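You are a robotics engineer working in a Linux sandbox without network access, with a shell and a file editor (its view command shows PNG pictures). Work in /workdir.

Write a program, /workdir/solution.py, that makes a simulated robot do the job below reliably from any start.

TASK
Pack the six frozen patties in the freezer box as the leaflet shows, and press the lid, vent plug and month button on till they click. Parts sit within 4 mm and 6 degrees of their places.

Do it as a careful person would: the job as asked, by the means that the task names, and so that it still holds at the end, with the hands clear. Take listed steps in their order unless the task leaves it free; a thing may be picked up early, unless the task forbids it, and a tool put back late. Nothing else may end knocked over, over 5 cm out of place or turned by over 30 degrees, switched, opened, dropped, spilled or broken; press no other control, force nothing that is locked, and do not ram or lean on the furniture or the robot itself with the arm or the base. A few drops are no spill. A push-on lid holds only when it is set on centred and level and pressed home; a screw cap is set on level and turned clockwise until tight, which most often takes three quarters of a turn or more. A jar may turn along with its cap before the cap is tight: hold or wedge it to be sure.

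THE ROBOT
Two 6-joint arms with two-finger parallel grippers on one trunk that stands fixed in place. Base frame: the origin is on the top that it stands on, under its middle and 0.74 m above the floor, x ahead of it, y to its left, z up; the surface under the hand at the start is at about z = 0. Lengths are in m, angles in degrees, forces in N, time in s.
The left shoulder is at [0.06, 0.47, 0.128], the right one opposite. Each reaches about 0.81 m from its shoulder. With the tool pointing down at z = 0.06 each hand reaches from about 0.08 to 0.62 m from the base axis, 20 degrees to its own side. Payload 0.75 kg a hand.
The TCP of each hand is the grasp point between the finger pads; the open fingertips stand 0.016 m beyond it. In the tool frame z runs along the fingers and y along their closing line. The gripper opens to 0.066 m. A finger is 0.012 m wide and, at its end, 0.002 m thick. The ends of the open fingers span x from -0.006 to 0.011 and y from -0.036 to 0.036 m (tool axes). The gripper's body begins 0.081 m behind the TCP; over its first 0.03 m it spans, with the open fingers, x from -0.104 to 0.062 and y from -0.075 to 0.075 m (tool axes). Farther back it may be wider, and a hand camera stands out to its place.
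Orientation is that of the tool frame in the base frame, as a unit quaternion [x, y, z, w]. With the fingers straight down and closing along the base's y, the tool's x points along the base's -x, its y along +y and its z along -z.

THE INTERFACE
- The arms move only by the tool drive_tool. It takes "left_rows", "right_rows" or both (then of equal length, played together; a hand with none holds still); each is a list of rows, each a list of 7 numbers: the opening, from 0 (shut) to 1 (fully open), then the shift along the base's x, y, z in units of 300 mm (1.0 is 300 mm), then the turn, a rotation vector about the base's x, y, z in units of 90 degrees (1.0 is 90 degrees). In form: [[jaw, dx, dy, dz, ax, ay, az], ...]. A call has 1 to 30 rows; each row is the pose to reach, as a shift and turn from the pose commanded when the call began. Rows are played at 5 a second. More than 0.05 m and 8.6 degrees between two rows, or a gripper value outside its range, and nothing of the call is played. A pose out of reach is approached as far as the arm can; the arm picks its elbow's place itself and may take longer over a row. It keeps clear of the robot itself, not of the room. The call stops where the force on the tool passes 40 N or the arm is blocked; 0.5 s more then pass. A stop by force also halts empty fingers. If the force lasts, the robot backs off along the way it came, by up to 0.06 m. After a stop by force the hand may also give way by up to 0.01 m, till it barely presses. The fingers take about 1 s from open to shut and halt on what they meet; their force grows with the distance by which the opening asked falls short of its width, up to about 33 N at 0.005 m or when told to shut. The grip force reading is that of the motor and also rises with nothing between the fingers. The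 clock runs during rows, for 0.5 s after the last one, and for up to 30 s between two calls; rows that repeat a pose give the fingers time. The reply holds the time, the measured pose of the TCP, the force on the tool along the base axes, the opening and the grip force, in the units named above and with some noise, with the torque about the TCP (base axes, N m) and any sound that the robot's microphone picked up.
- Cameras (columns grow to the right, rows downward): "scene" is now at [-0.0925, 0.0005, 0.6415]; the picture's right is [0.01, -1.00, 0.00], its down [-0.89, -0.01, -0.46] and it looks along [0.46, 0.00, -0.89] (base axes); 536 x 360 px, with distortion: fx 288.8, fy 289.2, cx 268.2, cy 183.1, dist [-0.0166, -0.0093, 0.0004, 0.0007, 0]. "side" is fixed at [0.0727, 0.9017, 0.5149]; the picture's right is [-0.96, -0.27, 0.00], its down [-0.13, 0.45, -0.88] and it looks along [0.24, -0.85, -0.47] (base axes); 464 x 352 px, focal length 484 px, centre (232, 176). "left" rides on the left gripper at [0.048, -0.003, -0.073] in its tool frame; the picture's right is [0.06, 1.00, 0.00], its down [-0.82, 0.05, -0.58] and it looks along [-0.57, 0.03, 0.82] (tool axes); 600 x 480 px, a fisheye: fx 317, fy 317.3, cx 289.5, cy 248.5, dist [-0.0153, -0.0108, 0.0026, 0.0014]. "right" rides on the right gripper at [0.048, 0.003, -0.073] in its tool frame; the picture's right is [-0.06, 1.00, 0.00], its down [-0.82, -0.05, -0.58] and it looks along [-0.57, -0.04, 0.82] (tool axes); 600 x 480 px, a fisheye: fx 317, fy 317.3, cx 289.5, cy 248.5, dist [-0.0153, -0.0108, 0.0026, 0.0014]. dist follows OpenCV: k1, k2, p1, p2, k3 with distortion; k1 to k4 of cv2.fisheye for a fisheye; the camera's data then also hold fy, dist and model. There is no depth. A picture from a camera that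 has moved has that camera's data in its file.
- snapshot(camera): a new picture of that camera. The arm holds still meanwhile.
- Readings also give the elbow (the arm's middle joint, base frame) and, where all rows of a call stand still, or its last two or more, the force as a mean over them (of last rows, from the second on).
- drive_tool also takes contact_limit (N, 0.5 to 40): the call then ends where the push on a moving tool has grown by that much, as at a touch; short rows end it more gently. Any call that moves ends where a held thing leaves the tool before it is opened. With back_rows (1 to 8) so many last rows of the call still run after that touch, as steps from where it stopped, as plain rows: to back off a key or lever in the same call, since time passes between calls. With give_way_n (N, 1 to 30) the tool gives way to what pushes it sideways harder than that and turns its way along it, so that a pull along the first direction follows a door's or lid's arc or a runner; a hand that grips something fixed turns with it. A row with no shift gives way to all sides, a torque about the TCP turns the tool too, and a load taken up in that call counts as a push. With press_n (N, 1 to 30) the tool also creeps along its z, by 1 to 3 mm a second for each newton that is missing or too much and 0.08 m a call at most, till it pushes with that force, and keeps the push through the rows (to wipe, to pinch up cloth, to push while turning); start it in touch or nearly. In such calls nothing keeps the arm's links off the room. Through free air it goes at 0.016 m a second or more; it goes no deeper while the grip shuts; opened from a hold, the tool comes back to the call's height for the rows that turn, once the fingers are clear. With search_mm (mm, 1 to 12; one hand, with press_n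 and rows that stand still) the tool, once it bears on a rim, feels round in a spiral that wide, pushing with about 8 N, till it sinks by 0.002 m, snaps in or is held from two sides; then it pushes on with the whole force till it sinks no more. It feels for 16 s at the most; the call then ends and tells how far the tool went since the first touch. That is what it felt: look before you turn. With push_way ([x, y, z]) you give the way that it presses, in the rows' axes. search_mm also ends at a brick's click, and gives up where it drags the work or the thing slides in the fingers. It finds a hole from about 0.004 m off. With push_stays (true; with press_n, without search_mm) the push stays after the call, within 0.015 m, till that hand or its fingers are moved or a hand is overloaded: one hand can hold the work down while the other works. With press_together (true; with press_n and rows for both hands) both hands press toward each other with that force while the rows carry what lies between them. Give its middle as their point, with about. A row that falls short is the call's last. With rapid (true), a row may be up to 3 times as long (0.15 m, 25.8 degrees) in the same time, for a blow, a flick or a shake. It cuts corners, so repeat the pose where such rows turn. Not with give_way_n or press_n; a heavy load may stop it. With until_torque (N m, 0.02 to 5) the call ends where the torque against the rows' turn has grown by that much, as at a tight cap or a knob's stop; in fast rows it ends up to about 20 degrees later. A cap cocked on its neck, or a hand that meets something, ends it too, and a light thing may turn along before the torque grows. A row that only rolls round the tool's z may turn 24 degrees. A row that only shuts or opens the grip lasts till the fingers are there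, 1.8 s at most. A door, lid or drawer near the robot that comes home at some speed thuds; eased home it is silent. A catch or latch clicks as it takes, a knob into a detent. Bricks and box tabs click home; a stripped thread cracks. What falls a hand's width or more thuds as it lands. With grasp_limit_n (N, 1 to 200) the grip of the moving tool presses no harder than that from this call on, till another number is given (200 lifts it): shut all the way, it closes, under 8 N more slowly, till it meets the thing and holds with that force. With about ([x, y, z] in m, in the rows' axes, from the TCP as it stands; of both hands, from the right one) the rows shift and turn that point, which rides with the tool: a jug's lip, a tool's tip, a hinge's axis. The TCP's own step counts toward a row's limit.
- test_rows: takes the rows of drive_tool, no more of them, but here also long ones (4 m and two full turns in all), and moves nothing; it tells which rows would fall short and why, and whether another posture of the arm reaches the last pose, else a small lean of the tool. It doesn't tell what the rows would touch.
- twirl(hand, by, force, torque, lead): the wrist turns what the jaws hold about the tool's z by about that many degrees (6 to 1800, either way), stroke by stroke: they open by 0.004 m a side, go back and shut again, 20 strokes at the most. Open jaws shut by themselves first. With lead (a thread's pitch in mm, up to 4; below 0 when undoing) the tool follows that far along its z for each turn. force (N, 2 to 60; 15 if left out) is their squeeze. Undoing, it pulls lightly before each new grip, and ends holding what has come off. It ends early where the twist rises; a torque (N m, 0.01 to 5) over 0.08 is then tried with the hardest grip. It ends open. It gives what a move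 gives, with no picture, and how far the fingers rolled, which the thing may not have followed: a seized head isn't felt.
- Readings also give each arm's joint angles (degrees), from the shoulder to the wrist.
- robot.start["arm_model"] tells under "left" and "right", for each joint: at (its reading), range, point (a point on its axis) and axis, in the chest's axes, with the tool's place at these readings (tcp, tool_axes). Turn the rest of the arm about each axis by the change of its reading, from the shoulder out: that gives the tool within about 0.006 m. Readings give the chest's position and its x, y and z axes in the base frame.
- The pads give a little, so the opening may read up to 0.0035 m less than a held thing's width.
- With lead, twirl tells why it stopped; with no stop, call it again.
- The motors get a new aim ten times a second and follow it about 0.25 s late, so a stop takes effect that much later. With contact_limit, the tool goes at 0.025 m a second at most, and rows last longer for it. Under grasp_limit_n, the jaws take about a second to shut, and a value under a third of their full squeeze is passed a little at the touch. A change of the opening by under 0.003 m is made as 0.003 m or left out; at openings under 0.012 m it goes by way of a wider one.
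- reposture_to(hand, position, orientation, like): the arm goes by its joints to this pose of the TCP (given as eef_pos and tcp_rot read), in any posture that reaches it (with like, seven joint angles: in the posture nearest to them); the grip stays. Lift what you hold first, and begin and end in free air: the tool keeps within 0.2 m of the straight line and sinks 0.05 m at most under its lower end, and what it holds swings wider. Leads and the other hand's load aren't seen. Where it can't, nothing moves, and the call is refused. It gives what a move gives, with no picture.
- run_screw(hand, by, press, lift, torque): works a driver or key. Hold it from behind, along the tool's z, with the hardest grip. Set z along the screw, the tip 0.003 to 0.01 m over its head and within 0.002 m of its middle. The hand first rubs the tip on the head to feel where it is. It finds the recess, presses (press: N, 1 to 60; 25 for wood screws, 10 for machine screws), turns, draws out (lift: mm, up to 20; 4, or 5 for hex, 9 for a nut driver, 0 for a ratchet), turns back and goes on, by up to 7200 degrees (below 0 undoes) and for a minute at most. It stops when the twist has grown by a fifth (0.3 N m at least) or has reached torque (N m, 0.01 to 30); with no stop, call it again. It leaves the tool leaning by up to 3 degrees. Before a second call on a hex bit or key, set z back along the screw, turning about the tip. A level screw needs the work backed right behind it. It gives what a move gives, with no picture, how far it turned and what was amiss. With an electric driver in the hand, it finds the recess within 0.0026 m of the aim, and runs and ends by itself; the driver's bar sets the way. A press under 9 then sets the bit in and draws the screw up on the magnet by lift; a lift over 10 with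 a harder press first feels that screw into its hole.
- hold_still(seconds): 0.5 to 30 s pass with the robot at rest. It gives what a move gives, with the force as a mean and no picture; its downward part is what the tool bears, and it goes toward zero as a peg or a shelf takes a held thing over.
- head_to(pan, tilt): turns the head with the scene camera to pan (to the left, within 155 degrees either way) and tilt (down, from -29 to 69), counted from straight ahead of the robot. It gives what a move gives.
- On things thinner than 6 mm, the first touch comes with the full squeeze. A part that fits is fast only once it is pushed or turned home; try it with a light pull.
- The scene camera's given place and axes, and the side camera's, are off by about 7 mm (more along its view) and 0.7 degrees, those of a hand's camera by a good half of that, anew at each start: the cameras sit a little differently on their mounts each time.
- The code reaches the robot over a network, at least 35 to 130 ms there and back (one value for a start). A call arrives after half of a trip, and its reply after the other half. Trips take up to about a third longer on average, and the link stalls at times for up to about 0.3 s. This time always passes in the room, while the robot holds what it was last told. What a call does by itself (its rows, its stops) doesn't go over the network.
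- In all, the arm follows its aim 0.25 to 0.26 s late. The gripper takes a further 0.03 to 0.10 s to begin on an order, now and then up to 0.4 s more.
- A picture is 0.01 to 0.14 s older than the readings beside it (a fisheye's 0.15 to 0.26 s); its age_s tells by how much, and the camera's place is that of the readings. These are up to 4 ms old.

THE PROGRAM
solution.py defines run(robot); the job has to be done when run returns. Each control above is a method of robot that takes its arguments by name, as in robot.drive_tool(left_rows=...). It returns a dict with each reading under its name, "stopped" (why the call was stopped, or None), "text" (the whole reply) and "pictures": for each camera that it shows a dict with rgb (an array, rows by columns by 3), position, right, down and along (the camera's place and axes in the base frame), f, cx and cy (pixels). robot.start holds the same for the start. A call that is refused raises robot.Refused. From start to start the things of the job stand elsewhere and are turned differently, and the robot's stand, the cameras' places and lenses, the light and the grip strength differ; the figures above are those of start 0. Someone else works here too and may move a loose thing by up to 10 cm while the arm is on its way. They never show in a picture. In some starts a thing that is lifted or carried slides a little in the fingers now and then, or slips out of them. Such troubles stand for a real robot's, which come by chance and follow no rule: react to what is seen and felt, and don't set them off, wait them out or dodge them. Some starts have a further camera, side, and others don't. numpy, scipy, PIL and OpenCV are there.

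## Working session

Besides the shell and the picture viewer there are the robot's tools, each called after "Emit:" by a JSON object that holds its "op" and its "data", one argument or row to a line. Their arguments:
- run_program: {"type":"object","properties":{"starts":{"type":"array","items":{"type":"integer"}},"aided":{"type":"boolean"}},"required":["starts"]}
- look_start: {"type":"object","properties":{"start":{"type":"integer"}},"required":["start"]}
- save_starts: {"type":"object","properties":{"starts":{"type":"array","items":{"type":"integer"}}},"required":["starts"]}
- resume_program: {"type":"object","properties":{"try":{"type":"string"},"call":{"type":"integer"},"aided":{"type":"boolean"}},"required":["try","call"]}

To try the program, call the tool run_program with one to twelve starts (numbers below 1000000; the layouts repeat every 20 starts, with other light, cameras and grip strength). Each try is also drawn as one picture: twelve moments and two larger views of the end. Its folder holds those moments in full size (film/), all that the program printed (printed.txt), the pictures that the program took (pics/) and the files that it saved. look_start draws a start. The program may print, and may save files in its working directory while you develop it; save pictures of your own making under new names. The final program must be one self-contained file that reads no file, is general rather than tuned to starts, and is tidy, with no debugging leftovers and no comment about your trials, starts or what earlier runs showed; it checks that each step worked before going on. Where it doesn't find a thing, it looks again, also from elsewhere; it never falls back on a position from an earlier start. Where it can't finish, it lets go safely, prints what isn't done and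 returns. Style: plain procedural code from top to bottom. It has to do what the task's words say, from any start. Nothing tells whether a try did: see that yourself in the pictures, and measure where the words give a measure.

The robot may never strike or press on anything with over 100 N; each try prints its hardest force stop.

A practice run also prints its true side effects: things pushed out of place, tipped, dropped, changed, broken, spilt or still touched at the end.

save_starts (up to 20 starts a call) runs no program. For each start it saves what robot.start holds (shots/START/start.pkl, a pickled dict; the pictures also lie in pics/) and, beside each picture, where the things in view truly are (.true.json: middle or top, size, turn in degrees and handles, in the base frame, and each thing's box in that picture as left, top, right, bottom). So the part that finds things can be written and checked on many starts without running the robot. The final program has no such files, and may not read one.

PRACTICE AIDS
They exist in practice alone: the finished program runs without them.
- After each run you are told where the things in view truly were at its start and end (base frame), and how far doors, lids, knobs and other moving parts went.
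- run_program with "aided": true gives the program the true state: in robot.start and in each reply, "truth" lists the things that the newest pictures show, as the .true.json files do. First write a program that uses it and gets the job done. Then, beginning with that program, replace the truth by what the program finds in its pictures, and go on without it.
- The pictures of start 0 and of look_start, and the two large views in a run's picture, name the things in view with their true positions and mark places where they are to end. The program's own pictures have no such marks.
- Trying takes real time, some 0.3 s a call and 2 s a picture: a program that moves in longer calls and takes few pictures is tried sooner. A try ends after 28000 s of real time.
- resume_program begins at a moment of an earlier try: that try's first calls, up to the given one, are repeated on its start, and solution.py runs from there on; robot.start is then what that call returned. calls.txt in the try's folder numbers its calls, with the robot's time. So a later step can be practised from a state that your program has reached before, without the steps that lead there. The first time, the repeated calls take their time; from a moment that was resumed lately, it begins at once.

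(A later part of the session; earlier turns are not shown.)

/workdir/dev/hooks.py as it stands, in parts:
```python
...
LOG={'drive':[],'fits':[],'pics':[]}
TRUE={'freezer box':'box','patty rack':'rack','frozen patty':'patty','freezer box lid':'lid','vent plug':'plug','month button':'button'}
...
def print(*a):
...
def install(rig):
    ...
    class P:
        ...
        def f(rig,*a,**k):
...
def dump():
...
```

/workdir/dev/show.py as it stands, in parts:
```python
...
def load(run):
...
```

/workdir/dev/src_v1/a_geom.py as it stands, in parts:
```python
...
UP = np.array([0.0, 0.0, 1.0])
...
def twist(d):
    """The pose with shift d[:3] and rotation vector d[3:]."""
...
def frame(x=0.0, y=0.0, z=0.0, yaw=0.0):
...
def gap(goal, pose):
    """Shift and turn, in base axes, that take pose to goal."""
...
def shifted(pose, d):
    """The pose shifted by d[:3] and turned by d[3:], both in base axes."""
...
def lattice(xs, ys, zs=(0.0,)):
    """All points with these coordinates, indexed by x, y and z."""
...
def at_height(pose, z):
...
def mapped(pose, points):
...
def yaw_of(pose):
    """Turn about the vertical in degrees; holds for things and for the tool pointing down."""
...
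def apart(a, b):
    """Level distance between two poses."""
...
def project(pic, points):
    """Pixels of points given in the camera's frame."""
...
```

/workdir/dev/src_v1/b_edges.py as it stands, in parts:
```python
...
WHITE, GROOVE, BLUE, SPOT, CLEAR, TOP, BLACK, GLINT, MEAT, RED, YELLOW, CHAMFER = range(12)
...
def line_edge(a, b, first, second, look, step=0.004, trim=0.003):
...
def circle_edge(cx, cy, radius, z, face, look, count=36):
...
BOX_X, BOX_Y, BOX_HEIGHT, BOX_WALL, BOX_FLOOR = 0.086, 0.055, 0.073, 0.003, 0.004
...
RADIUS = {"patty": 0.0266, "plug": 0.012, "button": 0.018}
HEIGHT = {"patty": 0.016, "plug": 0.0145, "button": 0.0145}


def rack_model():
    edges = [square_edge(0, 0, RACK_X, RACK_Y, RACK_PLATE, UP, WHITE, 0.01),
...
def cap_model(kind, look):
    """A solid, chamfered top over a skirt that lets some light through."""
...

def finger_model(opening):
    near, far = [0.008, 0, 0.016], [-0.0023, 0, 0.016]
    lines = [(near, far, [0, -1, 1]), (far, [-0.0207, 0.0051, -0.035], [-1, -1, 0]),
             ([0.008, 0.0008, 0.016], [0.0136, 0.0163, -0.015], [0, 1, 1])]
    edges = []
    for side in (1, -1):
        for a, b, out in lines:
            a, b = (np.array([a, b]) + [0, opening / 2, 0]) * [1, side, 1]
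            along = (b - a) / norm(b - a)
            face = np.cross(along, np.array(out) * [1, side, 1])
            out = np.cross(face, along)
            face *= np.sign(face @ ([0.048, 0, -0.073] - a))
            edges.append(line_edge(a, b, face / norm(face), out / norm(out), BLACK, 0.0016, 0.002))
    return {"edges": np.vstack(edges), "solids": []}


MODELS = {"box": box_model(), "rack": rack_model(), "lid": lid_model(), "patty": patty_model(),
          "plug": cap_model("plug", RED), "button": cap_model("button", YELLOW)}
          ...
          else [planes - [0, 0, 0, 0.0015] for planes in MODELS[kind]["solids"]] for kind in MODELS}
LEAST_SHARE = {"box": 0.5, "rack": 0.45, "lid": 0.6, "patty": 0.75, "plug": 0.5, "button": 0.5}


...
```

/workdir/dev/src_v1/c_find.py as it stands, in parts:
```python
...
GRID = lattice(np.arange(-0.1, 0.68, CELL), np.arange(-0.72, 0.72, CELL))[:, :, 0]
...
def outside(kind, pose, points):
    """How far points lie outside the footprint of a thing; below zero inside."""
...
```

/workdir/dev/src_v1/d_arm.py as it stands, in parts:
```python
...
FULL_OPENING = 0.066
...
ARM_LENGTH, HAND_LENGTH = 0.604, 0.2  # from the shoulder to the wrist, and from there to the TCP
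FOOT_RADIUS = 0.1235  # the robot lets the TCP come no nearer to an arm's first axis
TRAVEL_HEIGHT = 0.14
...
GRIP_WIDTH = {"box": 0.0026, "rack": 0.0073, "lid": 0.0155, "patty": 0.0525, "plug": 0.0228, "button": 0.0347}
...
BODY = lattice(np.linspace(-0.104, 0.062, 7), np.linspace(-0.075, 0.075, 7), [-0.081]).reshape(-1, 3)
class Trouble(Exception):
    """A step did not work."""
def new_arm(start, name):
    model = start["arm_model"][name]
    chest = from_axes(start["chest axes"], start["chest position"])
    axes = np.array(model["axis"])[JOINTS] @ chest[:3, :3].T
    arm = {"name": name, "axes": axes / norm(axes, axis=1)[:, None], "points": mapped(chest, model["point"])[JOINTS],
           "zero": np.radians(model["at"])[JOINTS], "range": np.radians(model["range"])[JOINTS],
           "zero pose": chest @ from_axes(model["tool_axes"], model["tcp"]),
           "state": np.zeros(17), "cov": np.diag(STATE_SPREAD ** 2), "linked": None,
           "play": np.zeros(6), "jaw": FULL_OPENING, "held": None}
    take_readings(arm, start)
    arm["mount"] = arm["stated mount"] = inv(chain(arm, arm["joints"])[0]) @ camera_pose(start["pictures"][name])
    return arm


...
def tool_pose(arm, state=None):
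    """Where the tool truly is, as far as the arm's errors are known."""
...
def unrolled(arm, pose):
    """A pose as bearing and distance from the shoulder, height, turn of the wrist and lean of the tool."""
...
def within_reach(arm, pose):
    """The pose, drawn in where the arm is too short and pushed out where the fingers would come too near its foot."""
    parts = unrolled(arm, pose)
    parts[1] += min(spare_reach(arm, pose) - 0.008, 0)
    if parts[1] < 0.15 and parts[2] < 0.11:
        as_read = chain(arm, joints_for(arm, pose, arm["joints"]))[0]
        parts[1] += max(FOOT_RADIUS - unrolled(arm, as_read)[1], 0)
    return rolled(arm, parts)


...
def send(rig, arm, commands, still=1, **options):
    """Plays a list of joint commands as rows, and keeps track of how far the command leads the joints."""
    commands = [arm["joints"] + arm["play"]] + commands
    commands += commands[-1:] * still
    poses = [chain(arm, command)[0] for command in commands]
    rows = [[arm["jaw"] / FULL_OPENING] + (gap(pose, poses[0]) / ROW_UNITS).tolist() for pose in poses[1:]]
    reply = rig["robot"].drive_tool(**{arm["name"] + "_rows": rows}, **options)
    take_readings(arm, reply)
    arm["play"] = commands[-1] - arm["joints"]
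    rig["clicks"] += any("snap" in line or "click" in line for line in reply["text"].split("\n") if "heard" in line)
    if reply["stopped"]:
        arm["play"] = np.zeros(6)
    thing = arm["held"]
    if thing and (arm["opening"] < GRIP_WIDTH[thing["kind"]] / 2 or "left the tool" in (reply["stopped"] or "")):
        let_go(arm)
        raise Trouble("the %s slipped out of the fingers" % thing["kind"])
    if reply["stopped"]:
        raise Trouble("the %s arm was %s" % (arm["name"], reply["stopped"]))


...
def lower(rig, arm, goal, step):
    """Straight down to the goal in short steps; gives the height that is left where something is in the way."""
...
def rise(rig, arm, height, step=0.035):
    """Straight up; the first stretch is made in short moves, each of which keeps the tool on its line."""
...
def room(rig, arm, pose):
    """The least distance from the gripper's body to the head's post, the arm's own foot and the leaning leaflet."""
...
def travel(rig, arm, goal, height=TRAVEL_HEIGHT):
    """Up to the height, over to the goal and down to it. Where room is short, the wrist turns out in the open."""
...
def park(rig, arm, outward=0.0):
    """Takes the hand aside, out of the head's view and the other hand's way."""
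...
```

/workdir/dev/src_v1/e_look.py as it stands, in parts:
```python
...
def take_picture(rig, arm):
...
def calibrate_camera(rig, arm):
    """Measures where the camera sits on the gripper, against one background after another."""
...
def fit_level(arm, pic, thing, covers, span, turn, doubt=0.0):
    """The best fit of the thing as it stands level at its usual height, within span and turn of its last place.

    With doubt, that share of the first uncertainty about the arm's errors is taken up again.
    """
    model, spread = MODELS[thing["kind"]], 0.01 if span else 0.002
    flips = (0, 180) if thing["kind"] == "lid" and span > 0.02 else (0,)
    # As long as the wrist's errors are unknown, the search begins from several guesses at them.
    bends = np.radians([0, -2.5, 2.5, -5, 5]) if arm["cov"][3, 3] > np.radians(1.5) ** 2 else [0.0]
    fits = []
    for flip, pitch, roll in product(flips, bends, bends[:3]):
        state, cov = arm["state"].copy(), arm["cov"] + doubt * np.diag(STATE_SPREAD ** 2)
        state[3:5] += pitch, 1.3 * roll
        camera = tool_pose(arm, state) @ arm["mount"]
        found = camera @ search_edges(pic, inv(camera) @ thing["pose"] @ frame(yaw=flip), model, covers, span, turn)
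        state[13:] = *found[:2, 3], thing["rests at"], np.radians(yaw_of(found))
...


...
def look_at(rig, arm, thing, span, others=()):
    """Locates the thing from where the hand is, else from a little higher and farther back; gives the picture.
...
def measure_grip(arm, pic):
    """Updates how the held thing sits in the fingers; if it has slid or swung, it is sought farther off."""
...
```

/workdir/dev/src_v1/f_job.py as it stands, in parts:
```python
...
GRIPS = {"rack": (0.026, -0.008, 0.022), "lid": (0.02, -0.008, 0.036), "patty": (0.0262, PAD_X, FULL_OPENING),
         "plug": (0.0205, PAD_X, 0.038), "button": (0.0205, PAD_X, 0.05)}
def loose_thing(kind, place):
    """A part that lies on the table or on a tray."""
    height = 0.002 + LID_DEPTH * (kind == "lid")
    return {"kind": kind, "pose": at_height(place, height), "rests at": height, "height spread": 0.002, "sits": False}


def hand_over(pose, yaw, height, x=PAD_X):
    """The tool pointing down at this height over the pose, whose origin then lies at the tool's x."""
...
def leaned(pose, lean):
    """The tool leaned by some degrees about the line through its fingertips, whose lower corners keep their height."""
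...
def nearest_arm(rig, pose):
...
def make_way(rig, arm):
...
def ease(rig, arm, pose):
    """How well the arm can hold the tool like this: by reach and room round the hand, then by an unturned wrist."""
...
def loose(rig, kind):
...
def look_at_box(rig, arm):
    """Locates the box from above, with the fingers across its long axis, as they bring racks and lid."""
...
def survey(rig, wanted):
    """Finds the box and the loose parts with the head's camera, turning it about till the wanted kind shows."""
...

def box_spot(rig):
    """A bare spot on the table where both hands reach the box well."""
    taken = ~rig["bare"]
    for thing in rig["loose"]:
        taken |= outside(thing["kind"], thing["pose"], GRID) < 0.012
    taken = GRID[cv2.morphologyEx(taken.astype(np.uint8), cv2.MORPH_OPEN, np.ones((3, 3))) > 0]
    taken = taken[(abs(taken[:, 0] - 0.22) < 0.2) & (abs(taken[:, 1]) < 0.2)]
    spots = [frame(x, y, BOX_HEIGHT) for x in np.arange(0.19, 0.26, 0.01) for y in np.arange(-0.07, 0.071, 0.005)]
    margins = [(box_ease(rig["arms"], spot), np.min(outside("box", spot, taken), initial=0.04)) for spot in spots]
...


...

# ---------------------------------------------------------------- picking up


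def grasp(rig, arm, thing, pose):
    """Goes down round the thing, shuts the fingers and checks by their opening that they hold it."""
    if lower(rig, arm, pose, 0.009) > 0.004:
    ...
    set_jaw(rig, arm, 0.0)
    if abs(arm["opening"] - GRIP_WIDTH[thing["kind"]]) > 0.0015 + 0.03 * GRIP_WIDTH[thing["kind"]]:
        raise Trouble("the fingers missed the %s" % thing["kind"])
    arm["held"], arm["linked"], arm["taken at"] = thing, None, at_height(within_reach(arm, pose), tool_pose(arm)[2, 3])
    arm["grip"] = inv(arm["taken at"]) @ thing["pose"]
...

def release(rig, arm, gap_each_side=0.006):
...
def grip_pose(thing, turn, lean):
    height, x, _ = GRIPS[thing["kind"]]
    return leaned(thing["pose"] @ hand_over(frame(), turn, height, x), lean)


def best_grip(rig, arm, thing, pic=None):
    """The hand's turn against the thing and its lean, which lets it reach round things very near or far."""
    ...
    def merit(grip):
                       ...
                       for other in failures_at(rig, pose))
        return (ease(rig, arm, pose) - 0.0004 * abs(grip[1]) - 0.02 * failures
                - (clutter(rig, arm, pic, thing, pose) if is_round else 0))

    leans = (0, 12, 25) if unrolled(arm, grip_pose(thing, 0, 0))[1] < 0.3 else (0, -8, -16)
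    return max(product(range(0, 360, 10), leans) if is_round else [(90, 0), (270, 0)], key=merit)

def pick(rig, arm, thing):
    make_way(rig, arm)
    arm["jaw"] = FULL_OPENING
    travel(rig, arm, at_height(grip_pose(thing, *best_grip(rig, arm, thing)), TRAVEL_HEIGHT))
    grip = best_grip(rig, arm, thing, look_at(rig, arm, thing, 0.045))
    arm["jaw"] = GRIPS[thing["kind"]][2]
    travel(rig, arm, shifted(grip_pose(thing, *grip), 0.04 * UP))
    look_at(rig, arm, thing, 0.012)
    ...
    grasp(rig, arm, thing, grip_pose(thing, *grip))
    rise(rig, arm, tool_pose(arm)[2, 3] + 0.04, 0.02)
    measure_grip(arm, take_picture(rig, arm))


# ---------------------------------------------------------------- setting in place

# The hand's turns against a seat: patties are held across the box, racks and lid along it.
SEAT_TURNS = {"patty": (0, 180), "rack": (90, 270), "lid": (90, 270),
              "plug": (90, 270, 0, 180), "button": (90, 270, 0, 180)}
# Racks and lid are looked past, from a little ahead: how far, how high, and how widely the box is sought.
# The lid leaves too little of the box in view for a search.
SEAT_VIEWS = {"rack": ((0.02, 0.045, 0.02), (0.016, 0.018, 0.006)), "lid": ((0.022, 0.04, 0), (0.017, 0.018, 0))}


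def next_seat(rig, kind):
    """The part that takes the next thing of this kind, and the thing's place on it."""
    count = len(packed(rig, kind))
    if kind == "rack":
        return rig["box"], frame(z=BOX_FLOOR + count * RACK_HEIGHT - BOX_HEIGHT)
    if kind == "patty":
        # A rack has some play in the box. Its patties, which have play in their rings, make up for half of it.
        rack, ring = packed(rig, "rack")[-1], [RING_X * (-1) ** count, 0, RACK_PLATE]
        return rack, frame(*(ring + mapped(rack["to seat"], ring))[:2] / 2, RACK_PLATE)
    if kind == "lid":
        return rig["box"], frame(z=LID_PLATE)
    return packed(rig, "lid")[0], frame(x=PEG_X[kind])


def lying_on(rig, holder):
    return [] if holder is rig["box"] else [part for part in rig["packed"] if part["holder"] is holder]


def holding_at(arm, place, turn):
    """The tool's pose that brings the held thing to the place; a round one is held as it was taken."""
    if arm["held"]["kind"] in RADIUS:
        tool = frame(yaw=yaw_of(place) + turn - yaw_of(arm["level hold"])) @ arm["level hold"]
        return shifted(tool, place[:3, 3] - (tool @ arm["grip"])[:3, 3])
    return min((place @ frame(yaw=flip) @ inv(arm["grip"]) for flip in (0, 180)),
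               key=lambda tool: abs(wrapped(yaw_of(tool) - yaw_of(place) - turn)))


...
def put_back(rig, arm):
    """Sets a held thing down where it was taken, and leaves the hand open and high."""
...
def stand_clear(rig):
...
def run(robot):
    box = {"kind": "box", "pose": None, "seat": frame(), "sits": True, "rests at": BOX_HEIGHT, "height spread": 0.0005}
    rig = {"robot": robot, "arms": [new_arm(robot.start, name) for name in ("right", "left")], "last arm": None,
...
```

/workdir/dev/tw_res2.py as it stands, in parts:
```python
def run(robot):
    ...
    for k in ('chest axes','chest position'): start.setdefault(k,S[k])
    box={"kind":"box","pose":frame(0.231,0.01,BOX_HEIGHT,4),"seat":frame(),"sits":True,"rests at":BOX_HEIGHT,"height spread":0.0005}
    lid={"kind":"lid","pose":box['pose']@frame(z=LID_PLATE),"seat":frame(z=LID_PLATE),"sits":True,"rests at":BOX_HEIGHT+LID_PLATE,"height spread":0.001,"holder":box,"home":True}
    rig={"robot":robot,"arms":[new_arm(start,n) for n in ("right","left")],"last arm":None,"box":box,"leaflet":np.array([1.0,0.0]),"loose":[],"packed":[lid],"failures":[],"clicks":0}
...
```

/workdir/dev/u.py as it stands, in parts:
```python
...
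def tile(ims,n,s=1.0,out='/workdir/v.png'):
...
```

```bash
cd /workdir && cut -c1-260 runs/028_start2019/detail.txt
```

```text
  fingers 0.98
  fingers 0.98
===== survey [1078.5, 5] 
  [2] scene
  [3] lid 1.00 n171 at [217.6   7.5  77.1] -0.8 moved [-14.9   0.    0.1  -6.8] true [0.231, 0.01] z0.065 y4.0 t0
   > survey leaflet [0.555 0.11 ] plug[160 467] button[  70 -278] 
===== deliver [1093.3, 11] ('plug', [0.16, 0.467])
      cmd [  2.8 109.4 138.2  -1.7  -0.8  24.8  -0.2] read [  1.5 110.8 137.7  -0.7  -0.9  24.7  -0.2] F [5.5 0.8 0.6] | time_s: 1109.3
  [4] plug 0.73 n133 at [169.2 450.6   3.5] -0.0 moved [  9.2 -16.9   1.5  -0. ] true [0.174, 0.46] z0.0 y-2.0 t180
      cmd [ -6.3 126.  140.2  -3.8  -0.7  25.8  -0.2] read [ -6.1 123.3 138.4  -3.9  -0.6  26.6  -0.1] F [-2.8  1.3 -2.4] | time_s: 1111.6
      cmd [ -6.6 120.9  60.7  -3.6  -0.4  26.2  -0.1] read [ -6.4 124.6  97.6  -3.7  -0.7  25.7  -0.2] F [ 1.1 -0.5  3.4] | time_s: 1112.9
  [5] plug 0.83 n120 at [173.3 451.7   4. ] -0.0 moved [ 4.1  1.1  0.5 -0. ] true [0.174, 0.46] z0.0 y-2.0 t180
      cmd [ -4.8 121.2  41.7  -7.3   0.4  26.5   0.1] read [ -6.4 124.7  97.2  -3.7  -0.7  25.7  -0.2] F [1.2 1.3 3.1] | time_s: 1114.0
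      cmd [ -4.8 121.2  41.7  -7.3   0.4  26.5   0.1] read [ -6.4 124.4  97.1  -3.7  -0.7  25.7  -0.2] F [0.5 0.5 4.6] | time_s: 1115.0
      cmd [ -4.8 121.2  41.7  -7.3   0.4  26.5   0.1] read [ -6.3 123.9  96.3  -3.9  -0.6  25.7  -0.1] F [ 6.2 -1.8  1. ] | time_s: 1116.0
      cmd [ -4.8 121.2  41.7  -7.3   0.4  26.5   0.1] read [ -6.3 123.8  96.2  -3.9  -0.6  25.7  -0.1] F [ 5.6 -0.9 -0.3] | time_s: 1117.0
      cmd [ -4.8 121.2  41.7  -7.3   0.4  26.5   0.1] read [ -6.2 124.4  95.8  -3.9  -0.5  25.5  -0.1] F [ 3.7 -1.5  2.2] | time_s: 1118.0
      cmd [ -4.8 121.2  41.7  -7.3   0.4  26.5   0.1] read [ -6.4 125.6  95.1  -3.6  -0.6  25.   -0.1] F [ 4.2 -0.5  1.4] | time_s: 1119.0
      cmd [ -4.8 121.2  41.7  -7.3   0.4  26.5   0.1] read [ -6.3 126.9  94.3  -3.9  -0.4  24.7  -0.1] F [ 0.2 -1.   2.9] | time_s: 1119.9
      cmd [ -4.7 122.5  82.6  -7.2   0.3  26.6   0.1] read [ -6.3 126.9  94.2  -3.9  -0.4  24.6  -0.1] F [ 0.8 -0.8  2.9] | time_s: 1121.1
      cmd [ -4.7 122.4  81.5  -7.2   0.3  26.6   0.1] read [ -6.3 126.8  94.1  -3.9  -0.4  24.7  -0.1] F [ 0.1 -1.4  1.1] | time_s: 1122.3
      cmd [ -4.7 122.4  80.4  -7.2   0.3  26.6   0.1] read [ -6.3 126.8  94.1  -3.9  -0.4  24.7  -0.1] F [ 0.2 -0.3  1.8] | time_s: 1123.2
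      cmd [ -4.7 122.4  79.4  -7.2   0.3  26.6   0.1] read [ -6.2 127.7  93.4  -4.3  -0.2  24.4  -0. ] F [0.  0.6 1.9] | time_s: 1124.4
      cmd [ -4.7 122.4  78.8  -7.2   0.3  26.6   0.1] read [ -6.2 127.7  93.4  -4.3  -0.2  24.4  -0. ] F [-0.4  0.5  3.3] | time_s: 1125.4
      cmd [ -4.7 122.4  78.8  -7.2   0.3  26.6   0.1] read [ -6.3 127.6  93.3  -4.4  -0.1  24.4  -0. ] F [ 0.9 -0.7  1.5] | time_s: 1126.6
      cmd [ -4.7 122.4  78.8  -7.2   0.3  26.6   0.1] read [ -6.3 127.5  93.3  -4.4  -0.1  24.4  -0. ] F [0.8 1.4 1.2] | time_s: 1127.5
      cmd [ -4.7 122.4  78.8  -7.2   0.3  26.6   0.1] read [ -6.4 127.8  93.   -4.3  -0.1  24.3  -0. ] F [ 1.2 -0.1  3.1] | time_s: 1128.7
      cmd [ -4.7 122.3  78.5  -7.2   0.3  26.6   0.1] read [ -6.4 129.   92.5  -4.3  -0.1  24.1  -0. ] F [ 0.6 -0.6  4.4] | time_s: 1129.9
      cmd [ -4.7 122.3  78.   -7.2   0.3  26.6   0.1] read [ -6.5 128.5  91.7  -4.3  -0.1  24.   -0. ] F [5.  0.  2.6] | time_s: 1131.1
      cmd [ -4.7 122.3  77.3  -7.2   0.3  26.6   0.1] read [ -6.6 128.8  91.4  -4.2  -0.1  23.9  -0. ] F [2.3 0.1 3.1] | time_s: 1132.0
      cmd [ -4.7 122.3  77.1  -7.2   0.3  26.6   0.1] read [ -6.4 128.8  88.4  -4.4  -0.2  23.9  -0. ] F [0.1 0.1 4.7] | time_s: 1133.2
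      cmd [ -4.7 122.2  74.5  -7.2   0.3  26.6   0.1] read [ -6.5 128.6  88.3  -4.3  -0.2  24.   -0. ] F [0.4 0.3 3.7] | time_s: 1134.2
      cmd [ -4.7 122.2  74.4  -7.2   0.3  26.5   0.1] read [ -6.5 128.5  88.2  -4.3  -0.1  24.   -0. ] F [-0.3  0.   4. ] | time_s: 1135.4
      cmd [ -4.7 122.2  74.3  -7.2   0.3  26.5   0.1] read [ -6.5 128.4  88.1  -4.2  -0.1  24.   -0. ] F [ 0.2 -0.3  2.7] | time_s: 1136.5
      cmd [ -4.7 122.2  74.2  -7.2   0.3  26.5   0.1] read [ -6.6 128.1  87.9  -4.1  -0.1  24.   -0. ] F [ 0.2 -0.4  3.1] | time_s: 1137.7
      cmd [ -4.7 122.2  74.1  -7.2   0.3  26.5   0.1] read [ -6.6 128.   87.8  -4.1  -0.1  24.   -0. ] F [ 0.2 -0.1  3.2] | time_s: 1138.9
      cmd [ -4.7 122.2  74.   -7.2   0.3  26.5   0.1] read [ -6.6 128.6  87.2  -4.2  -0.1  23.9  -0. ] F [0.7 0.3 3.4] | time_s: 1140.1
      cmd [ -4.7 122.2  72.3  -7.2   0.3  26.5   0.1] read [ -6.4 128.6  86.8  -4.9   0.2  24.    0. ] F [-0.6 -0.4  3.5] | time_s: 1141.2
      cmd [ -4.7 122.1  72.   -7.2   0.3  26.5   0.1] read [ -6.4 128.5  86.7  -4.9   0.2  24.    0. ] F [-0.6 -1.1  3.6] | time_s: 1142.2
      cmd [ -4.7 122.1  71.9  -7.2   0.3  26.5   0.1] read [ -6.5 128.6  86.5  -4.9   0.2  24.    0. ] F [ 0.7 -0.2  4. ] | time_s: 1143.4
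      cmd [ -4.7 122.1  71.7  -7.2   0.3  26.5   0.1] read [ -6.4 128.4  86.4  -4.9   0.2  24.    0. ] F [-0.3 -0.4  3.3] | time_s: 1144.4
      cmd [ -4.7 122.1  71.6  -7.2   0.3  26.5   0.1] read [ -6.5 129.   85.2  -4.8   0.2  24.    0. ] F [0.3 1.  5.3] | time_s: 1145.5
      cmd [ -4.7 122.1  70.6  -7.2   0.3  26.5   0.1] read [ -6.6 129.3  83.8  -4.8   0.2  24.    0. ] F [0.3 0.4 4.6] | time_s: 1146.7
      cmd [ -4.7 122.1  69.4  -7.2   0.3  26.5   0.1] read [ -6.5 128.8  82.2  -4.9   0.2  24.6   0. ] F [-0.7  0.2  3.4] | time_s: 1147.7
   > lower z 0.0238 miss [ -3.5   3.6 -57.7   0.2   0.8  -0.4] F [-0.7  0.2  3.4] 0.0577
Trouble something is in the fingers' way at the plug
time_s: 1147.7
left_eef_pos: [0.188, 0.4553, 0.0822]
left_tcp_rot: [0.098, 0.972, 0.02, -0.212]
left_ft_force: [-0.7, 0.2, 3.4]
left_moment: [0.08, 0.12, 0.0]
left_opening: 0.0382
left_gripper_force: 0.0
left_joint angles: [8.2, -18.1, 0.0, 142.1, -1.1, 80.6, -2.8]
left_elbow: [0.0241, 0.4747, 0.432]
left hand out of reach, approached as far as the arm can: row 2 (row 2: the arm would meet the robot's body; short by 0.003 m and 0.0 degrees)
right_eef_pos: [0.2899, -0.4689, 0.2205]
right_tcp_rot: [0.0, 1.0, -0.001, 0.014]
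right_ft_force: [0.8, -1.0, -0.4]
right_moment: [-0.02, 0.0, 0.02]
right_opening: 0.0659
right_gripper_force: 0.1
right_joint angles: [0.4, -25.5, 0.0, 116.3, -0.1, 87.7, 0.3]
right_elbow: [-0.016, -0.471, 0.4239]
left joints allow a turn about the tool's z of: [0.0, -20.0]
chest position: [0.0001, -0.0001, 0.128]
chest axes: [[1.0, 0.0, 0.0], [0.0, 1.0, 0.0], [0.0, 0.0, 1.0]]
head pan, tilt: [4.0, 60.0]
END [1147.7, 49]
```

```bash
cd /workdir && wc -l src/*.py && python3 - <<'E'
import sys; sys.path.insert(0,'dev')
from show import *
ims=[]
L=load('028_start2019'); M=load('027_start2019')
for LL,i in ((L,4),(L,5),(M,93),(M,94),(M,101),(M,102)):
    p=LL['pics'][i]; f=[f for f in LL['fits'] if f['pic']==i][0]['fit']
    c=project(p,f['pose'][:3,3]).astype(int)
    ims.append(cv2.resize(p['rgb'][c[1]-50:c[1]+50,c[0]-50:c[0]+50],None,fx=4,fy=4,interpolation=cv2.INTER_CUBIC))
tile(ims,3)
E
```

```text
  191 src/a_geom.py
  250 src/b_edges.py
   90 src/c_find.py
  290 src/d_arm.py
  180 src/e_look.py
  505 src/f_job.py
 1506 total
```

View /workdir/v.png

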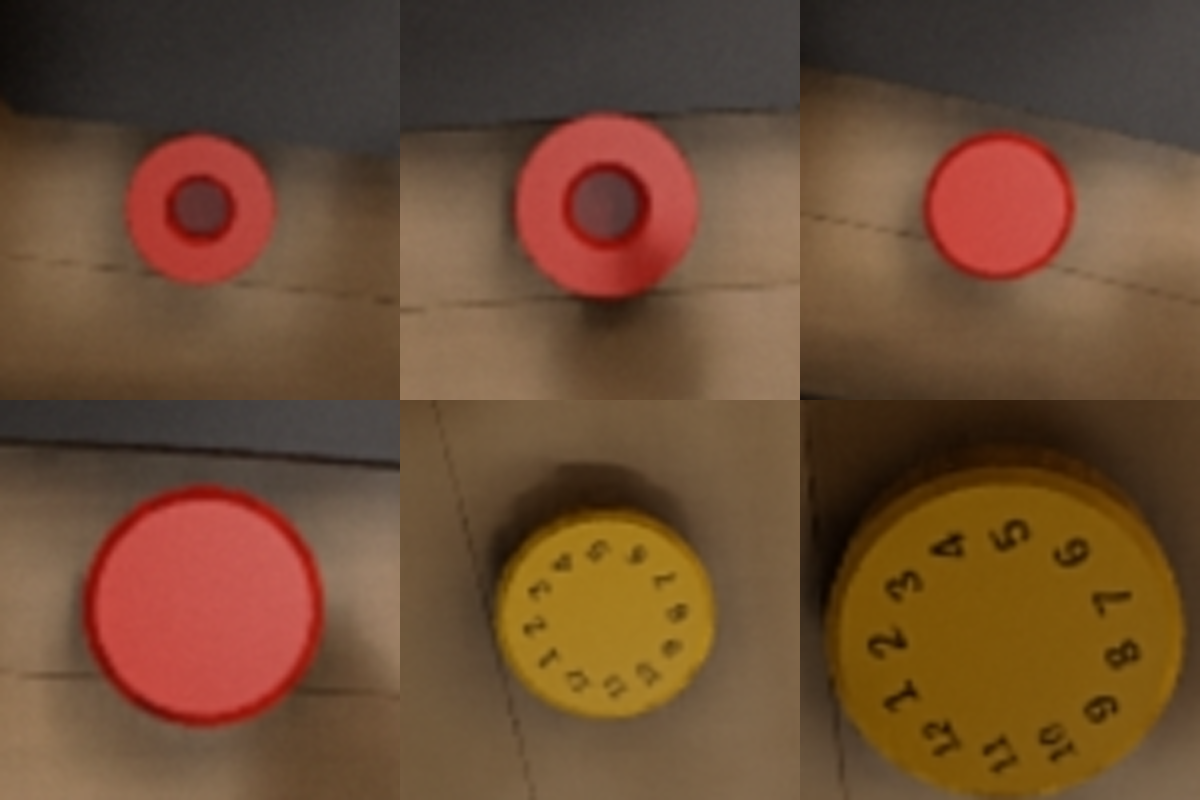

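```bash
cd /workdir && python3 - <<'E'
def sub(f,old,new):
    s=open(f).read(); assert s.count(old)==1,(f,old,s.count(old)); open(f,'w').write(s.replace(old,new))
B,D,L,J='src/b_edges.py','src/d_arm.py','src/e_look.py','src/f_job.py'
sub(B,'''HEIGHT = {"patty": 0.016, "plug": 0.0145, "button": 0.0145}
''','''HEIGHT = {"patty": 0.016, "plug": 0.0145, "button": 0.0145}
HOLE_RADIUS = 0.0054
UPRIGHT, ON_SIDE, UPSIDE_DOWN = range(3)  # how plug or button lies, in quarter turns
''')
sub(B,'''def finger_model(opening):''','''def tipped(kind, lie, new_lie, angle):
    """How a cap's frame moves when it turns about its middle by this angle, from one way to lie to another."""
    before, after = (RADIUS[kind] if way == ON_SIDE else HEIGHT[kind] / 2 for way in (lie, new_lie))
    return frame(z=after) @ twist([0, 0, 0, 0, np.radians(angle), 0]) @ frame(z=-before)


def tumbled_model(kind, look, lie):
    """A cap with its hole and its sides, over an origin on the table. On its side, its top faces along x."""
    edges = [cap_model(kind, look)["edges"], circle_edge(0, 0, RADIUS[kind], 0, -UP, CHAMFER, 40),
             circle_edge(0, 0, HOLE_RADIUS, 0, -UP, BLACK, 40)]
    for yaw in range(0, 360, 10):
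        first, middle, second = (frame(yaw=yaw + half)[:3, 0] for half in (-5, 0, 5))
        foot = RADIUS[kind] * middle
        edges.append(line_edge(foot, foot + (HEIGHT[kind] - 0.0018) * UP, first, second, look, 0.001, 0.001))
    edges, pose = np.vstack(edges), tipped(kind, UPRIGHT, lie, 90 * lie)
    normals = (edges[:, 3:9].reshape(-1, 3) @ pose[:3, :3].T).reshape(-1, 6)
    return {"edges": np.c_[mapped(pose, edges[:, :3]), normals, edges[:, 9]], "solids": []}


def finger_model(opening):''')
sub(B,'''LEAST_SHARE = {"box": 0.5, "rack": 0.45, "lid": 0.6, "patty": 0.75, "plug": 0.5, "button": 0.5}
''','''TUMBLED = {(kind, lie): tumbled_model(kind, look, lie)
           for kind, look in (("plug", RED), ("button", YELLOW)) for lie in (ON_SIDE, UPSIDE_DOWN)}
LEAST_SHARE = {"box": 0.5, "rack": 0.45, "lid": 0.6, "patty": 0.75, "plug": 0.5, "button": 0.5}


def model_of(thing):
    return TUMBLED[thing["kind"], thing["lie"]] if thing["lie"] else MODELS[thing["kind"]]
''')
sub(D,'''FOOT_RADIUS = 0.1235  # the robot lets the TCP come no nearer to an arm's first axis''',
      '''FOOT_RADIUS = 0.125  # the robot lets the TCP come no nearer to an arm's first axis''')
sub(D,'''"play": np.zeros(6), "jaw": FULL_OPENING, "held": None}''','''"play": np.zeros(6), "jaw": FULL_OPENING, "held": None, "foot radius": FOOT_RADIUS}''')
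sub(D,'''max(FOOT_RADIUS - unrolled(arm, as_read)[1], 0)''','''max(arm["foot radius"] - unrolled(arm, as_read)[1], 0)''')
sub(D,'''    if reply["stopped"]:
        arm["play"] = np.zeros(6)
    thing = arm["held"]
    if thing and (arm["opening"] < GRIP_WIDTH[thing["kind"]] / 2 or "left the tool" in (reply["stopped"] or "")):
''','''    if "would meet the robot's body" in reply["text"]:
        arm["foot radius"] += 0.0015
    if reply["stopped"]:
        arm["play"] = np.zeros(6)
    thing = arm["held"]
    if thing and (arm["opening"] < arm["held width"] / 2 or "left the tool" in (reply["stopped"] or "")):
''')
sub(L,'''    model, spread = MODELS[thing["kind"]], 0.01 if span else 0.002''','''    model, spread = model_of(thing), 0.01 if span else 0.002''')
sub(J,'''    return {"kind": kind, "pose": at_height(place, height), "rests at": height, "height spread": 0.002, "sits": False}''',
'''    return {"kind": kind, "pose": at_height(place, height), "lie": UPRIGHT, "sits": False,
            "rests at": height, "height spread": 0.002}''')
sub(J,'''    box = {"kind": "box", "pose": None, "seat": frame(), "sits": True, "rests at": BOX_HEIGHT, "height spread": 0.0005}''',
'''    box = {"kind": "box", "pose": None, "seat": frame(), "lie": UPRIGHT, "sits": True,
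           "rests at": BOX_HEIGHT, "height spread": 0.0005}''')
sub(J,'''def box_spot(rig):
    """A bare spot on the table where both hands reach the box well."""
    taken = ~rig["bare"]
    for thing in rig["loose"]:
        taken |= outside(thing["kind"], thing["pose"], GRID) < 0.012
    taken = GRID[cv2.morphologyEx(taken.astype(np.uint8), cv2.MORPH_OPEN, np.ones((3, 3))) > 0]
    taken = taken[(abs(taken[:, 0] - 0.22) < 0.2) & (abs(taken[:, 1]) < 0.2)]
''','''def taken_points(rig, half_width):
    """The points on the table's middle stretch where something lies."""
    taken = ~rig["bare"]
    for thing in rig["loose"]:
        taken |= outside(thing["kind"], thing["pose"], GRID) < 0.012
    taken = GRID[cv2.morphologyEx(taken.astype(np.uint8), cv2.MORPH_OPEN, np.ones((3, 3))) > 0]
    return taken[(abs(taken[:, 0] - 0.22) < 0.2) & (abs(taken[:, 1]) < half_width)]


def box_spot(rig):
    """A bare spot on the table where both hands reach the box well."""
    taken = taken_points(rig, 0.2)
''')
sub(J,'''    if abs(arm["opening"] - GRIP_WIDTH[thing["kind"]]) > 0.0015 + 0.03 * GRIP_WIDTH[thing["kind"]]:
        raise Trouble("the fingers missed the %s" % thing["kind"])
''','''    arm["held width"], width = arm["opening"], GRIP_WIDTH[thing["kind"]]
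    missed = arm["opening"] < 0.01 if thing["lie"] == ON_SIDE else abs(arm["opening"] - width) > 0.0015 + 0.03 * width
    if missed:
        raise Trouble("the fingers missed the %s" % thing["kind"])
''')
sub(J,'''    height, x, _ = GRIPS[thing["kind"]]
    return leaned''','''    height, x, _ = GRIPS[thing["kind"]]
    if thing["lie"] == ON_SIDE:
        height += RADIUS[thing["kind"]] - 0.0105
    return leaned''')
sub(J,'''        return (ease(rig, arm, pose) - 0.0004 * abs(grip[1]) - 0.02 * failures
''','''        askew = abs(np.sin(np.radians(2 * grip[0]))) * (thing["lie"] == ON_SIDE)
        return (ease(rig, arm, pose) - 0.0004 * abs(grip[1]) - 0.02 * failures - 0.03 * askew
''')
sub(J,'''leans = (0, 12, 25) if''','''leans = (0, 12, 25, 36) if''')
sub(J,'''def pick(rig, arm, thing):
    make_way(rig, arm)
    arm["jaw"] = FULL_OPENING
    travel(rig, arm, at_height(grip_pose(thing, *best_grip(rig, arm, thing)), TRAVEL_HEIGHT))
    grip = best_grip(rig, arm, thing, look_at(rig, arm, thing, 0.045))
    arm["jaw"] = GRIPS[thing["kind"]][2]
''','''def hover(rig, arm, thing):
    """Locates a thing that is to be picked up, from above; gives the picture."""
    arm["jaw"], arm["foot radius"] = FULL_OPENING, FOOT_RADIUS
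    travel(rig, arm, at_height(grip_pose(thing, *best_grip(rig, arm, thing)), TRAVEL_HEIGHT))
    return look_at(rig, arm, thing, 0.045)


def take(rig, arm, thing, grip):
    arm["jaw"] = GRIPS[thing["kind"]][2]
''')
sub(J,'''    rise(rig, arm, tool_pose(arm)[2, 3] + 0.04, 0.02)
    measure_grip(arm, take_picture(rig, arm))
''','''    rise(rig, arm, tool_pose(arm)[2, 3] + 0.04, 0.02)


def turning_places(rig, arm):
    """A bare spot where the hand can lean far to both sides of its arm, once facing each way."""
    taken, foot = taken_points(rig, 0.4), arm["points"][0]

    def places(spot):
        bearing = np.degrees(np.arctan2(spot[1] - foot[1], spot[0] - foot[0]))
        return [frame(*spot[:2], 0.001, bearing + side) for side in (90, -90)]

    def margin(spot):
        poses = [leaned(hand_over(place, yaw_of(place), 0.02), lean) for place in places(spot) for lean in STROKE]
        return min(np.min(norm(taken - spot, axis=1), initial=0.1) - 0.03, *(room(rig, arm, pose) for pose in poses),
                   *(outside("lid", rig["box"]["pose"], mapped(pose, BODY)).min() for pose in poses))

    spots = lattice(np.arange(0.08, 0.3, 0.015), np.sign(foot[1]) * np.arange(0.14, 0.25, 0.015))
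    return places(max(spots.reshape(-1, 3), key=margin))


def turn_over(rig, arm, thing, pic):
    """Tips a tumbled plug or button a quarter turn toward upright, or first carries it to where there is room."""
    places, lie = turning_places(rig, arm), thing["lie"]
    if lie == UPSIDE_DOWN:
        thing["pose"], arm["linked"] = frame(*thing["pose"][:3, 3], yaw_of(places[0])), None
    place = min(places, key=lambda place: norm(gap(place, thing["pose"])[3:]))
    if apart(place, thing["pose"]) < 0.025 and norm(gap(place, thing["pose"])[3:]) < 0.35:
        take(rig, arm, thing, (0, STROKE[0]))
        goal = place @ tipped(thing["kind"], lie, lie - 1, STROKE[1] - STROKE[0]) @ inv(arm["grip"])
        lie -= 1
    else:
        take(rig, arm, thing, best_grip(rig, arm, thing, pic))
        place = max(places, key=lambda place: ease(rig, arm, place @ inv(arm["grip"])))
        goal = place @ inv(arm["grip"])
    travel(rig, arm, shifted(goal, 0.03 * UP), TRAVEL_HEIGHT if apart(place, thing["pose"]) > 0.025 else 0.06)
    lower(rig, arm, goal, 0.008)
    release(rig, arm)
    thing.pop("holder", None)
    thing.update(loose_thing(thing["kind"], place), lie=lie)


def pick(rig, arm, thing):
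    make_way(rig, arm)
    for _ in range(8):
        pic = hover(rig, arm, thing)
        if thing["lie"] == UPRIGHT:
            take(rig, arm, thing, best_grip(rig, arm, thing, pic))
            measure_grip(arm, take_picture(rig, arm))
            return
        turn_over(rig, arm, thing, pic)
    raise Trouble("the %s does not come upright" % thing["kind"])
''')
sub(J,'''# ---------------------------------------------------------------- picking up

''','''# ---------------------------------------------------------------- picking up

STROKE = (36, -48)  # the tool's lean before and after it tips a cap

''')
E
cat > dev/tw_tumble.py <<'E'
# tips each cap upright -> side -> upside down, then back with turn_over; extra pictures in each state
def extra(rig,arm,t,rng):
    for k in range(2):
        arm['jaw']=FULL_OPENING
        for _ in range(20):
            v=at_height(shifted(grip_pose(t,rng.uniform(0,360),rng.choice([0,0,25])),np.r_[rng.normal(0,.012,2),0]),TRAVEL_HEIGHT)
            if ease(rig,arm,v)>0: break
        travel(rig,arm,v); p=take_picture(rig,arm); p['lie']=t['lie']; p['thing']=dict(t); p['arm']=pickle.dumps(arm)
        LOG.setdefault('extra',[]).append((len(LOG['pics'])-1,dict(t),pickle.dumps(arm)))
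    park(rig,arm); p=rig['robot'].snapshot(camera='scene')['pictures']['scene']
    LOG.setdefault('head',[]).append((len(LOG['pics'])-1,dict(t)))
    print('   true',[(x['centre'],x['yaw'],x['tilt']) for x in p['truth'] if TRUE.get(x['name'])==t['kind']],'believed',np.round(t['pose'][:2,3],3),'%.0f'%yaw_of(t['pose']),t['lie'])
def run(robot):
    box={"kind":"box","pose":None,"seat":frame(),"lie":UPRIGHT,"sits":True,"rests at":BOX_HEIGHT,"height spread":0.0005}
    rig={"robot":robot,"arms":[new_arm(robot.start,n) for n in ("right","left")],"last arm":None,"box":box,"leaflet":np.array([1.0,0.0]),"loose":[],"packed":[],"failures":[],"clicks":0}
    install(rig); rng=np.random.default_rng(int(abs(robot.start['left_eef_pos'][0])*1e4))
    try:
        for arm in rig['arms']: make_way(rig,arm); calibrate_camera(rig,arm)
        survey(rig,'plug')
        for kind in ('plug','button'):
          try:
            t=loose(rig,kind)[0]; arm=nearest_arm(rig,t['pose']); make_way(rig,arm); look_at_box(rig,arm)
            rig['loose']=[o for o in rig['loose'] if o is not t]
            places=turning_places(rig,arm); P=places[rng.integers(2)]; print('PLACE',np.round(P[:2,3],3),yaw_of(P))
            pick(rig,arm,t); g=holding_at(arm,P,0); travel(rig,arm,shifted(g,0.03*UP)); lower(rig,arm,g,0.008); release(rig,arm); t['pose']=P
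            for lie in (0,1):
                hover(rig,arm,t)
                if lie==0: t['pose']=frame(*t['pose'][:3,3],yaw_of(P)); arm['linked']=None
                take(rig,arm,t,(180*lie,STROKE[0]))
                g=P@frame(yaw=180*lie)@tipped(kind,lie,lie+1,(STROKE[1]-STROKE[0])*(-1)**lie)@inv(arm['grip']) if lie==0 else P@frame(yaw=180)@tipped(kind,1,2,STROKE[0]-STROKE[1])@inv(arm['grip'])
                travel(rig,arm,shifted(g,0.03*UP),0.06); lower(rig,arm,g,0.008)
                if lie==0: rig['robot'].snapshot(camera='scene')
                release(rig,arm); t['lie']=lie+1; t['pose']=P@frame(yaw=180)
                extra(rig,arm,t,rng)
            for k in range(4):
                pic=hover(rig,arm,t)
                if not t['lie']: break
                turn_over(rig,arm,t,pic); extra(rig,arm,t,rng)
          except Trouble as e:
            print('Trouble',e); put_back(rig,arm)
        stand_clear(rig)
    finally: dump()
E
sed -i 's/"seat":frame(),"sits"/"seat":frame(),"lie":0,"sits"/; s/"seat":frame(z=LID_PLATE),"sits"/"seat":frame(z=LID_PLATE),"lie":0,"sits"/' dev/tw_res2.py
bash dev/b.sh dev/tw_tumble.py && python3 -c "import solution"
```

```text
(no output)
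```

Emit:
{"op": "run_program", "data": {
  "starts": [119,101],
  "aided": true
}}

```text
start 119: the program ran to its end; ended at 911 s after 379 calls; force stops 0; side effects: none; picture: runs/029_start119/film.png
truly, at the start (base frame, m): freezer box middle [0.326, 0.088, 0.037], turned 99.0 degrees; patty rack middle [0.345, 0.458, 0.015], turned -90.0 degrees; frozen patty middle [0.282, 0.319, 0.012], turned -90.0 degrees; frozen patty middle [0.382, 0.319, 0.012], turned 40.0 degrees; patty rack middle [0.482, 0.458, 0.015], turned -90.0 degrees; frozen patty middle [0.482, 0.319, 0.012], turned -20.0 degrees; frozen patty middle [0.282, -0.119, 0.012], turned 110.0 degrees; patty rack middle [0.341, -0.258, 0.015], turned -90.0 degrees; frozen patty middle [0.382, -0.119, 0.012], turned 50.0 degrees; frozen patty middle [0.482, -0.119, 0.012], turned -180.0 degrees; freezer box lid middle [0.48, -0.251, 0.019], turned -90.0 degrees; vent plug middle [0.178, 0.481, 0.007], turned -46.0 degrees; month button middle [0.087, -0.269, 0.007], turned -66.0 degrees; red tray middle [0.382, -0.215, 0.006], turned -90.0 degrees; freezer box leaflet middle [0.643, 0.1, 0.133], turned -90.0 degrees; black tray middle [0.382, 0.415, 0.006], turned -90.0 degrees
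truly, at the end (base frame, m): freezer box middle [0.326, 0.088, 0.037], turned 99.0 degrees; patty rack middle [0.345, 0.458, 0.015], turned -90.0 degrees; frozen patty middle [0.282, 0.319, 0.012], turned -90.0 degrees; frozen patty middle [0.382, 0.319, 0.012], turned 40.0 degrees; patty rack middle [0.482, 0.458, 0.015], turned -90.0 degrees; frozen patty middle [0.482, 0.319, 0.012], turned -20.0 degrees; frozen patty middle [0.282, -0.119, 0.012], turned 110.0 degrees; patty rack middle [0.341, -0.258, 0.015], turned -90.0 degrees; frozen patty middle [0.382, -0.119, 0.012], turned 50.0 degrees; frozen patty middle [0.482, -0.119, 0.012], turned -180.0 degrees; freezer box lid middle [0.48, -0.251, 0.019], turned -90.0 degrees; vent plug middle [0.143, 0.248, 0.007], turned 148.0 degrees; month button middle [0.07, -0.166, 0.007], turned -171.0 degrees; black tray middle [0.382, 0.415, 0.006], turned -90.0 degrees; napkin middle [0.374, 0.676, 0.025], its own corners [[0.411, 0.722, 0.001], [0.25, 0.693, 0.008], [0.405, 0.606, 0.036], [0.496, 0.631, 0.002]], 21% lying open; red tray middle [0.382, -0.215, 0.006], turned -90.0 degrees
END [911.2, 379]

start 101: the program ran to its end; ended at 926 s after 390 calls; force stops 0; side effects: none; picture: runs/029_start101/film.png
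truly, at the start (base frame, m): freezer box middle [0.335, 0.017, 0.037], turned 137.0 degrees; patty rack middle [0.295, 0.408, 0.015], turned -90.0 degrees; frozen patty middle [0.232, 0.269, 0.012], turned -90.0 degrees; frozen patty middle [0.332, 0.269, 0.012], turned 40.0 degrees; patty rack middle [0.432, 0.408, 0.015], turned -90.0 degrees; frozen patty middle [0.432, 0.269, 0.012], turned -20.0 degrees; frozen patty middle [0.232, -0.169, 0.012], turned 110.0 degrees; patty rack middle [0.291, -0.308, 0.015], turned -90.0 degrees; frozen patty middle [0.332, -0.169, 0.012], turned 50.0 degrees; frozen patty middle [0.432, -0.169, 0.012], turned -180.0 degrees; freezer box lid middle [0.43, -0.301, 0.019], turned -90.0 degrees; vent plug middle [0.072, 0.282, 0.007], turned -40.0 degrees; month button middle [0.028, -0.241, 0.007], turned -112.0 degrees; red tray middle [0.332, -0.265, 0.006], turned -90.0 degrees; freezer box leaflet middle [0.593, 0.05, 0.133], turned -90.0 degrees; black tray middle [0.332, 0.365, 0.006], turned -90.0 degrees
truly, at the end (base frame, m): freezer box middle [0.335, 0.017, 0.037], turned 137.0 degrees; patty rack middle [0.295, 0.408, 0.015], turned -90.0 degrees; frozen patty middle [0.232, 0.269, 0.012], turned -90.0 degrees; frozen patty middle [0.332, 0.269, 0.012], turned 40.0 degrees; patty rack middle [0.432, 0.408, 0.015], turned -90.0 degrees; frozen patty middle [0.432, 0.269, 0.012], turned -20.0 degrees; frozen patty middle [0.232, -0.169, 0.012], turned 110.0 degrees; patty rack middle [0.291, -0.308, 0.015], turned -90.0 degrees; frozen patty middle [0.332, -0.169, 0.012], turned 50.0 degrees; frozen patty middle [0.432, -0.169, 0.012], turned -180.0 degrees; freezer box lid middle [0.43, -0.301, 0.019],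 turned -90.0 degrees; vent plug middle [0.08, 0.184, 0.007], turned -165.0 degrees; month button middle [0.076, -0.155, 0.007], turned 169.0 degrees; napkin middle [0.324, 0.626, 0.025], its own corners [[0.361, 0.672, 0.001], [0.2, 0.643, 0.008], [0.355, 0.556, 0.036], [0.446, 0.581, 0.002]], 21% lying open; black tray middle [0.332, 0.365, 0.006], turned -90.0 degrees; red tray middle [0.332, -0.265, 0.006], turned -90.0 degrees
END [925.6, 390]
```

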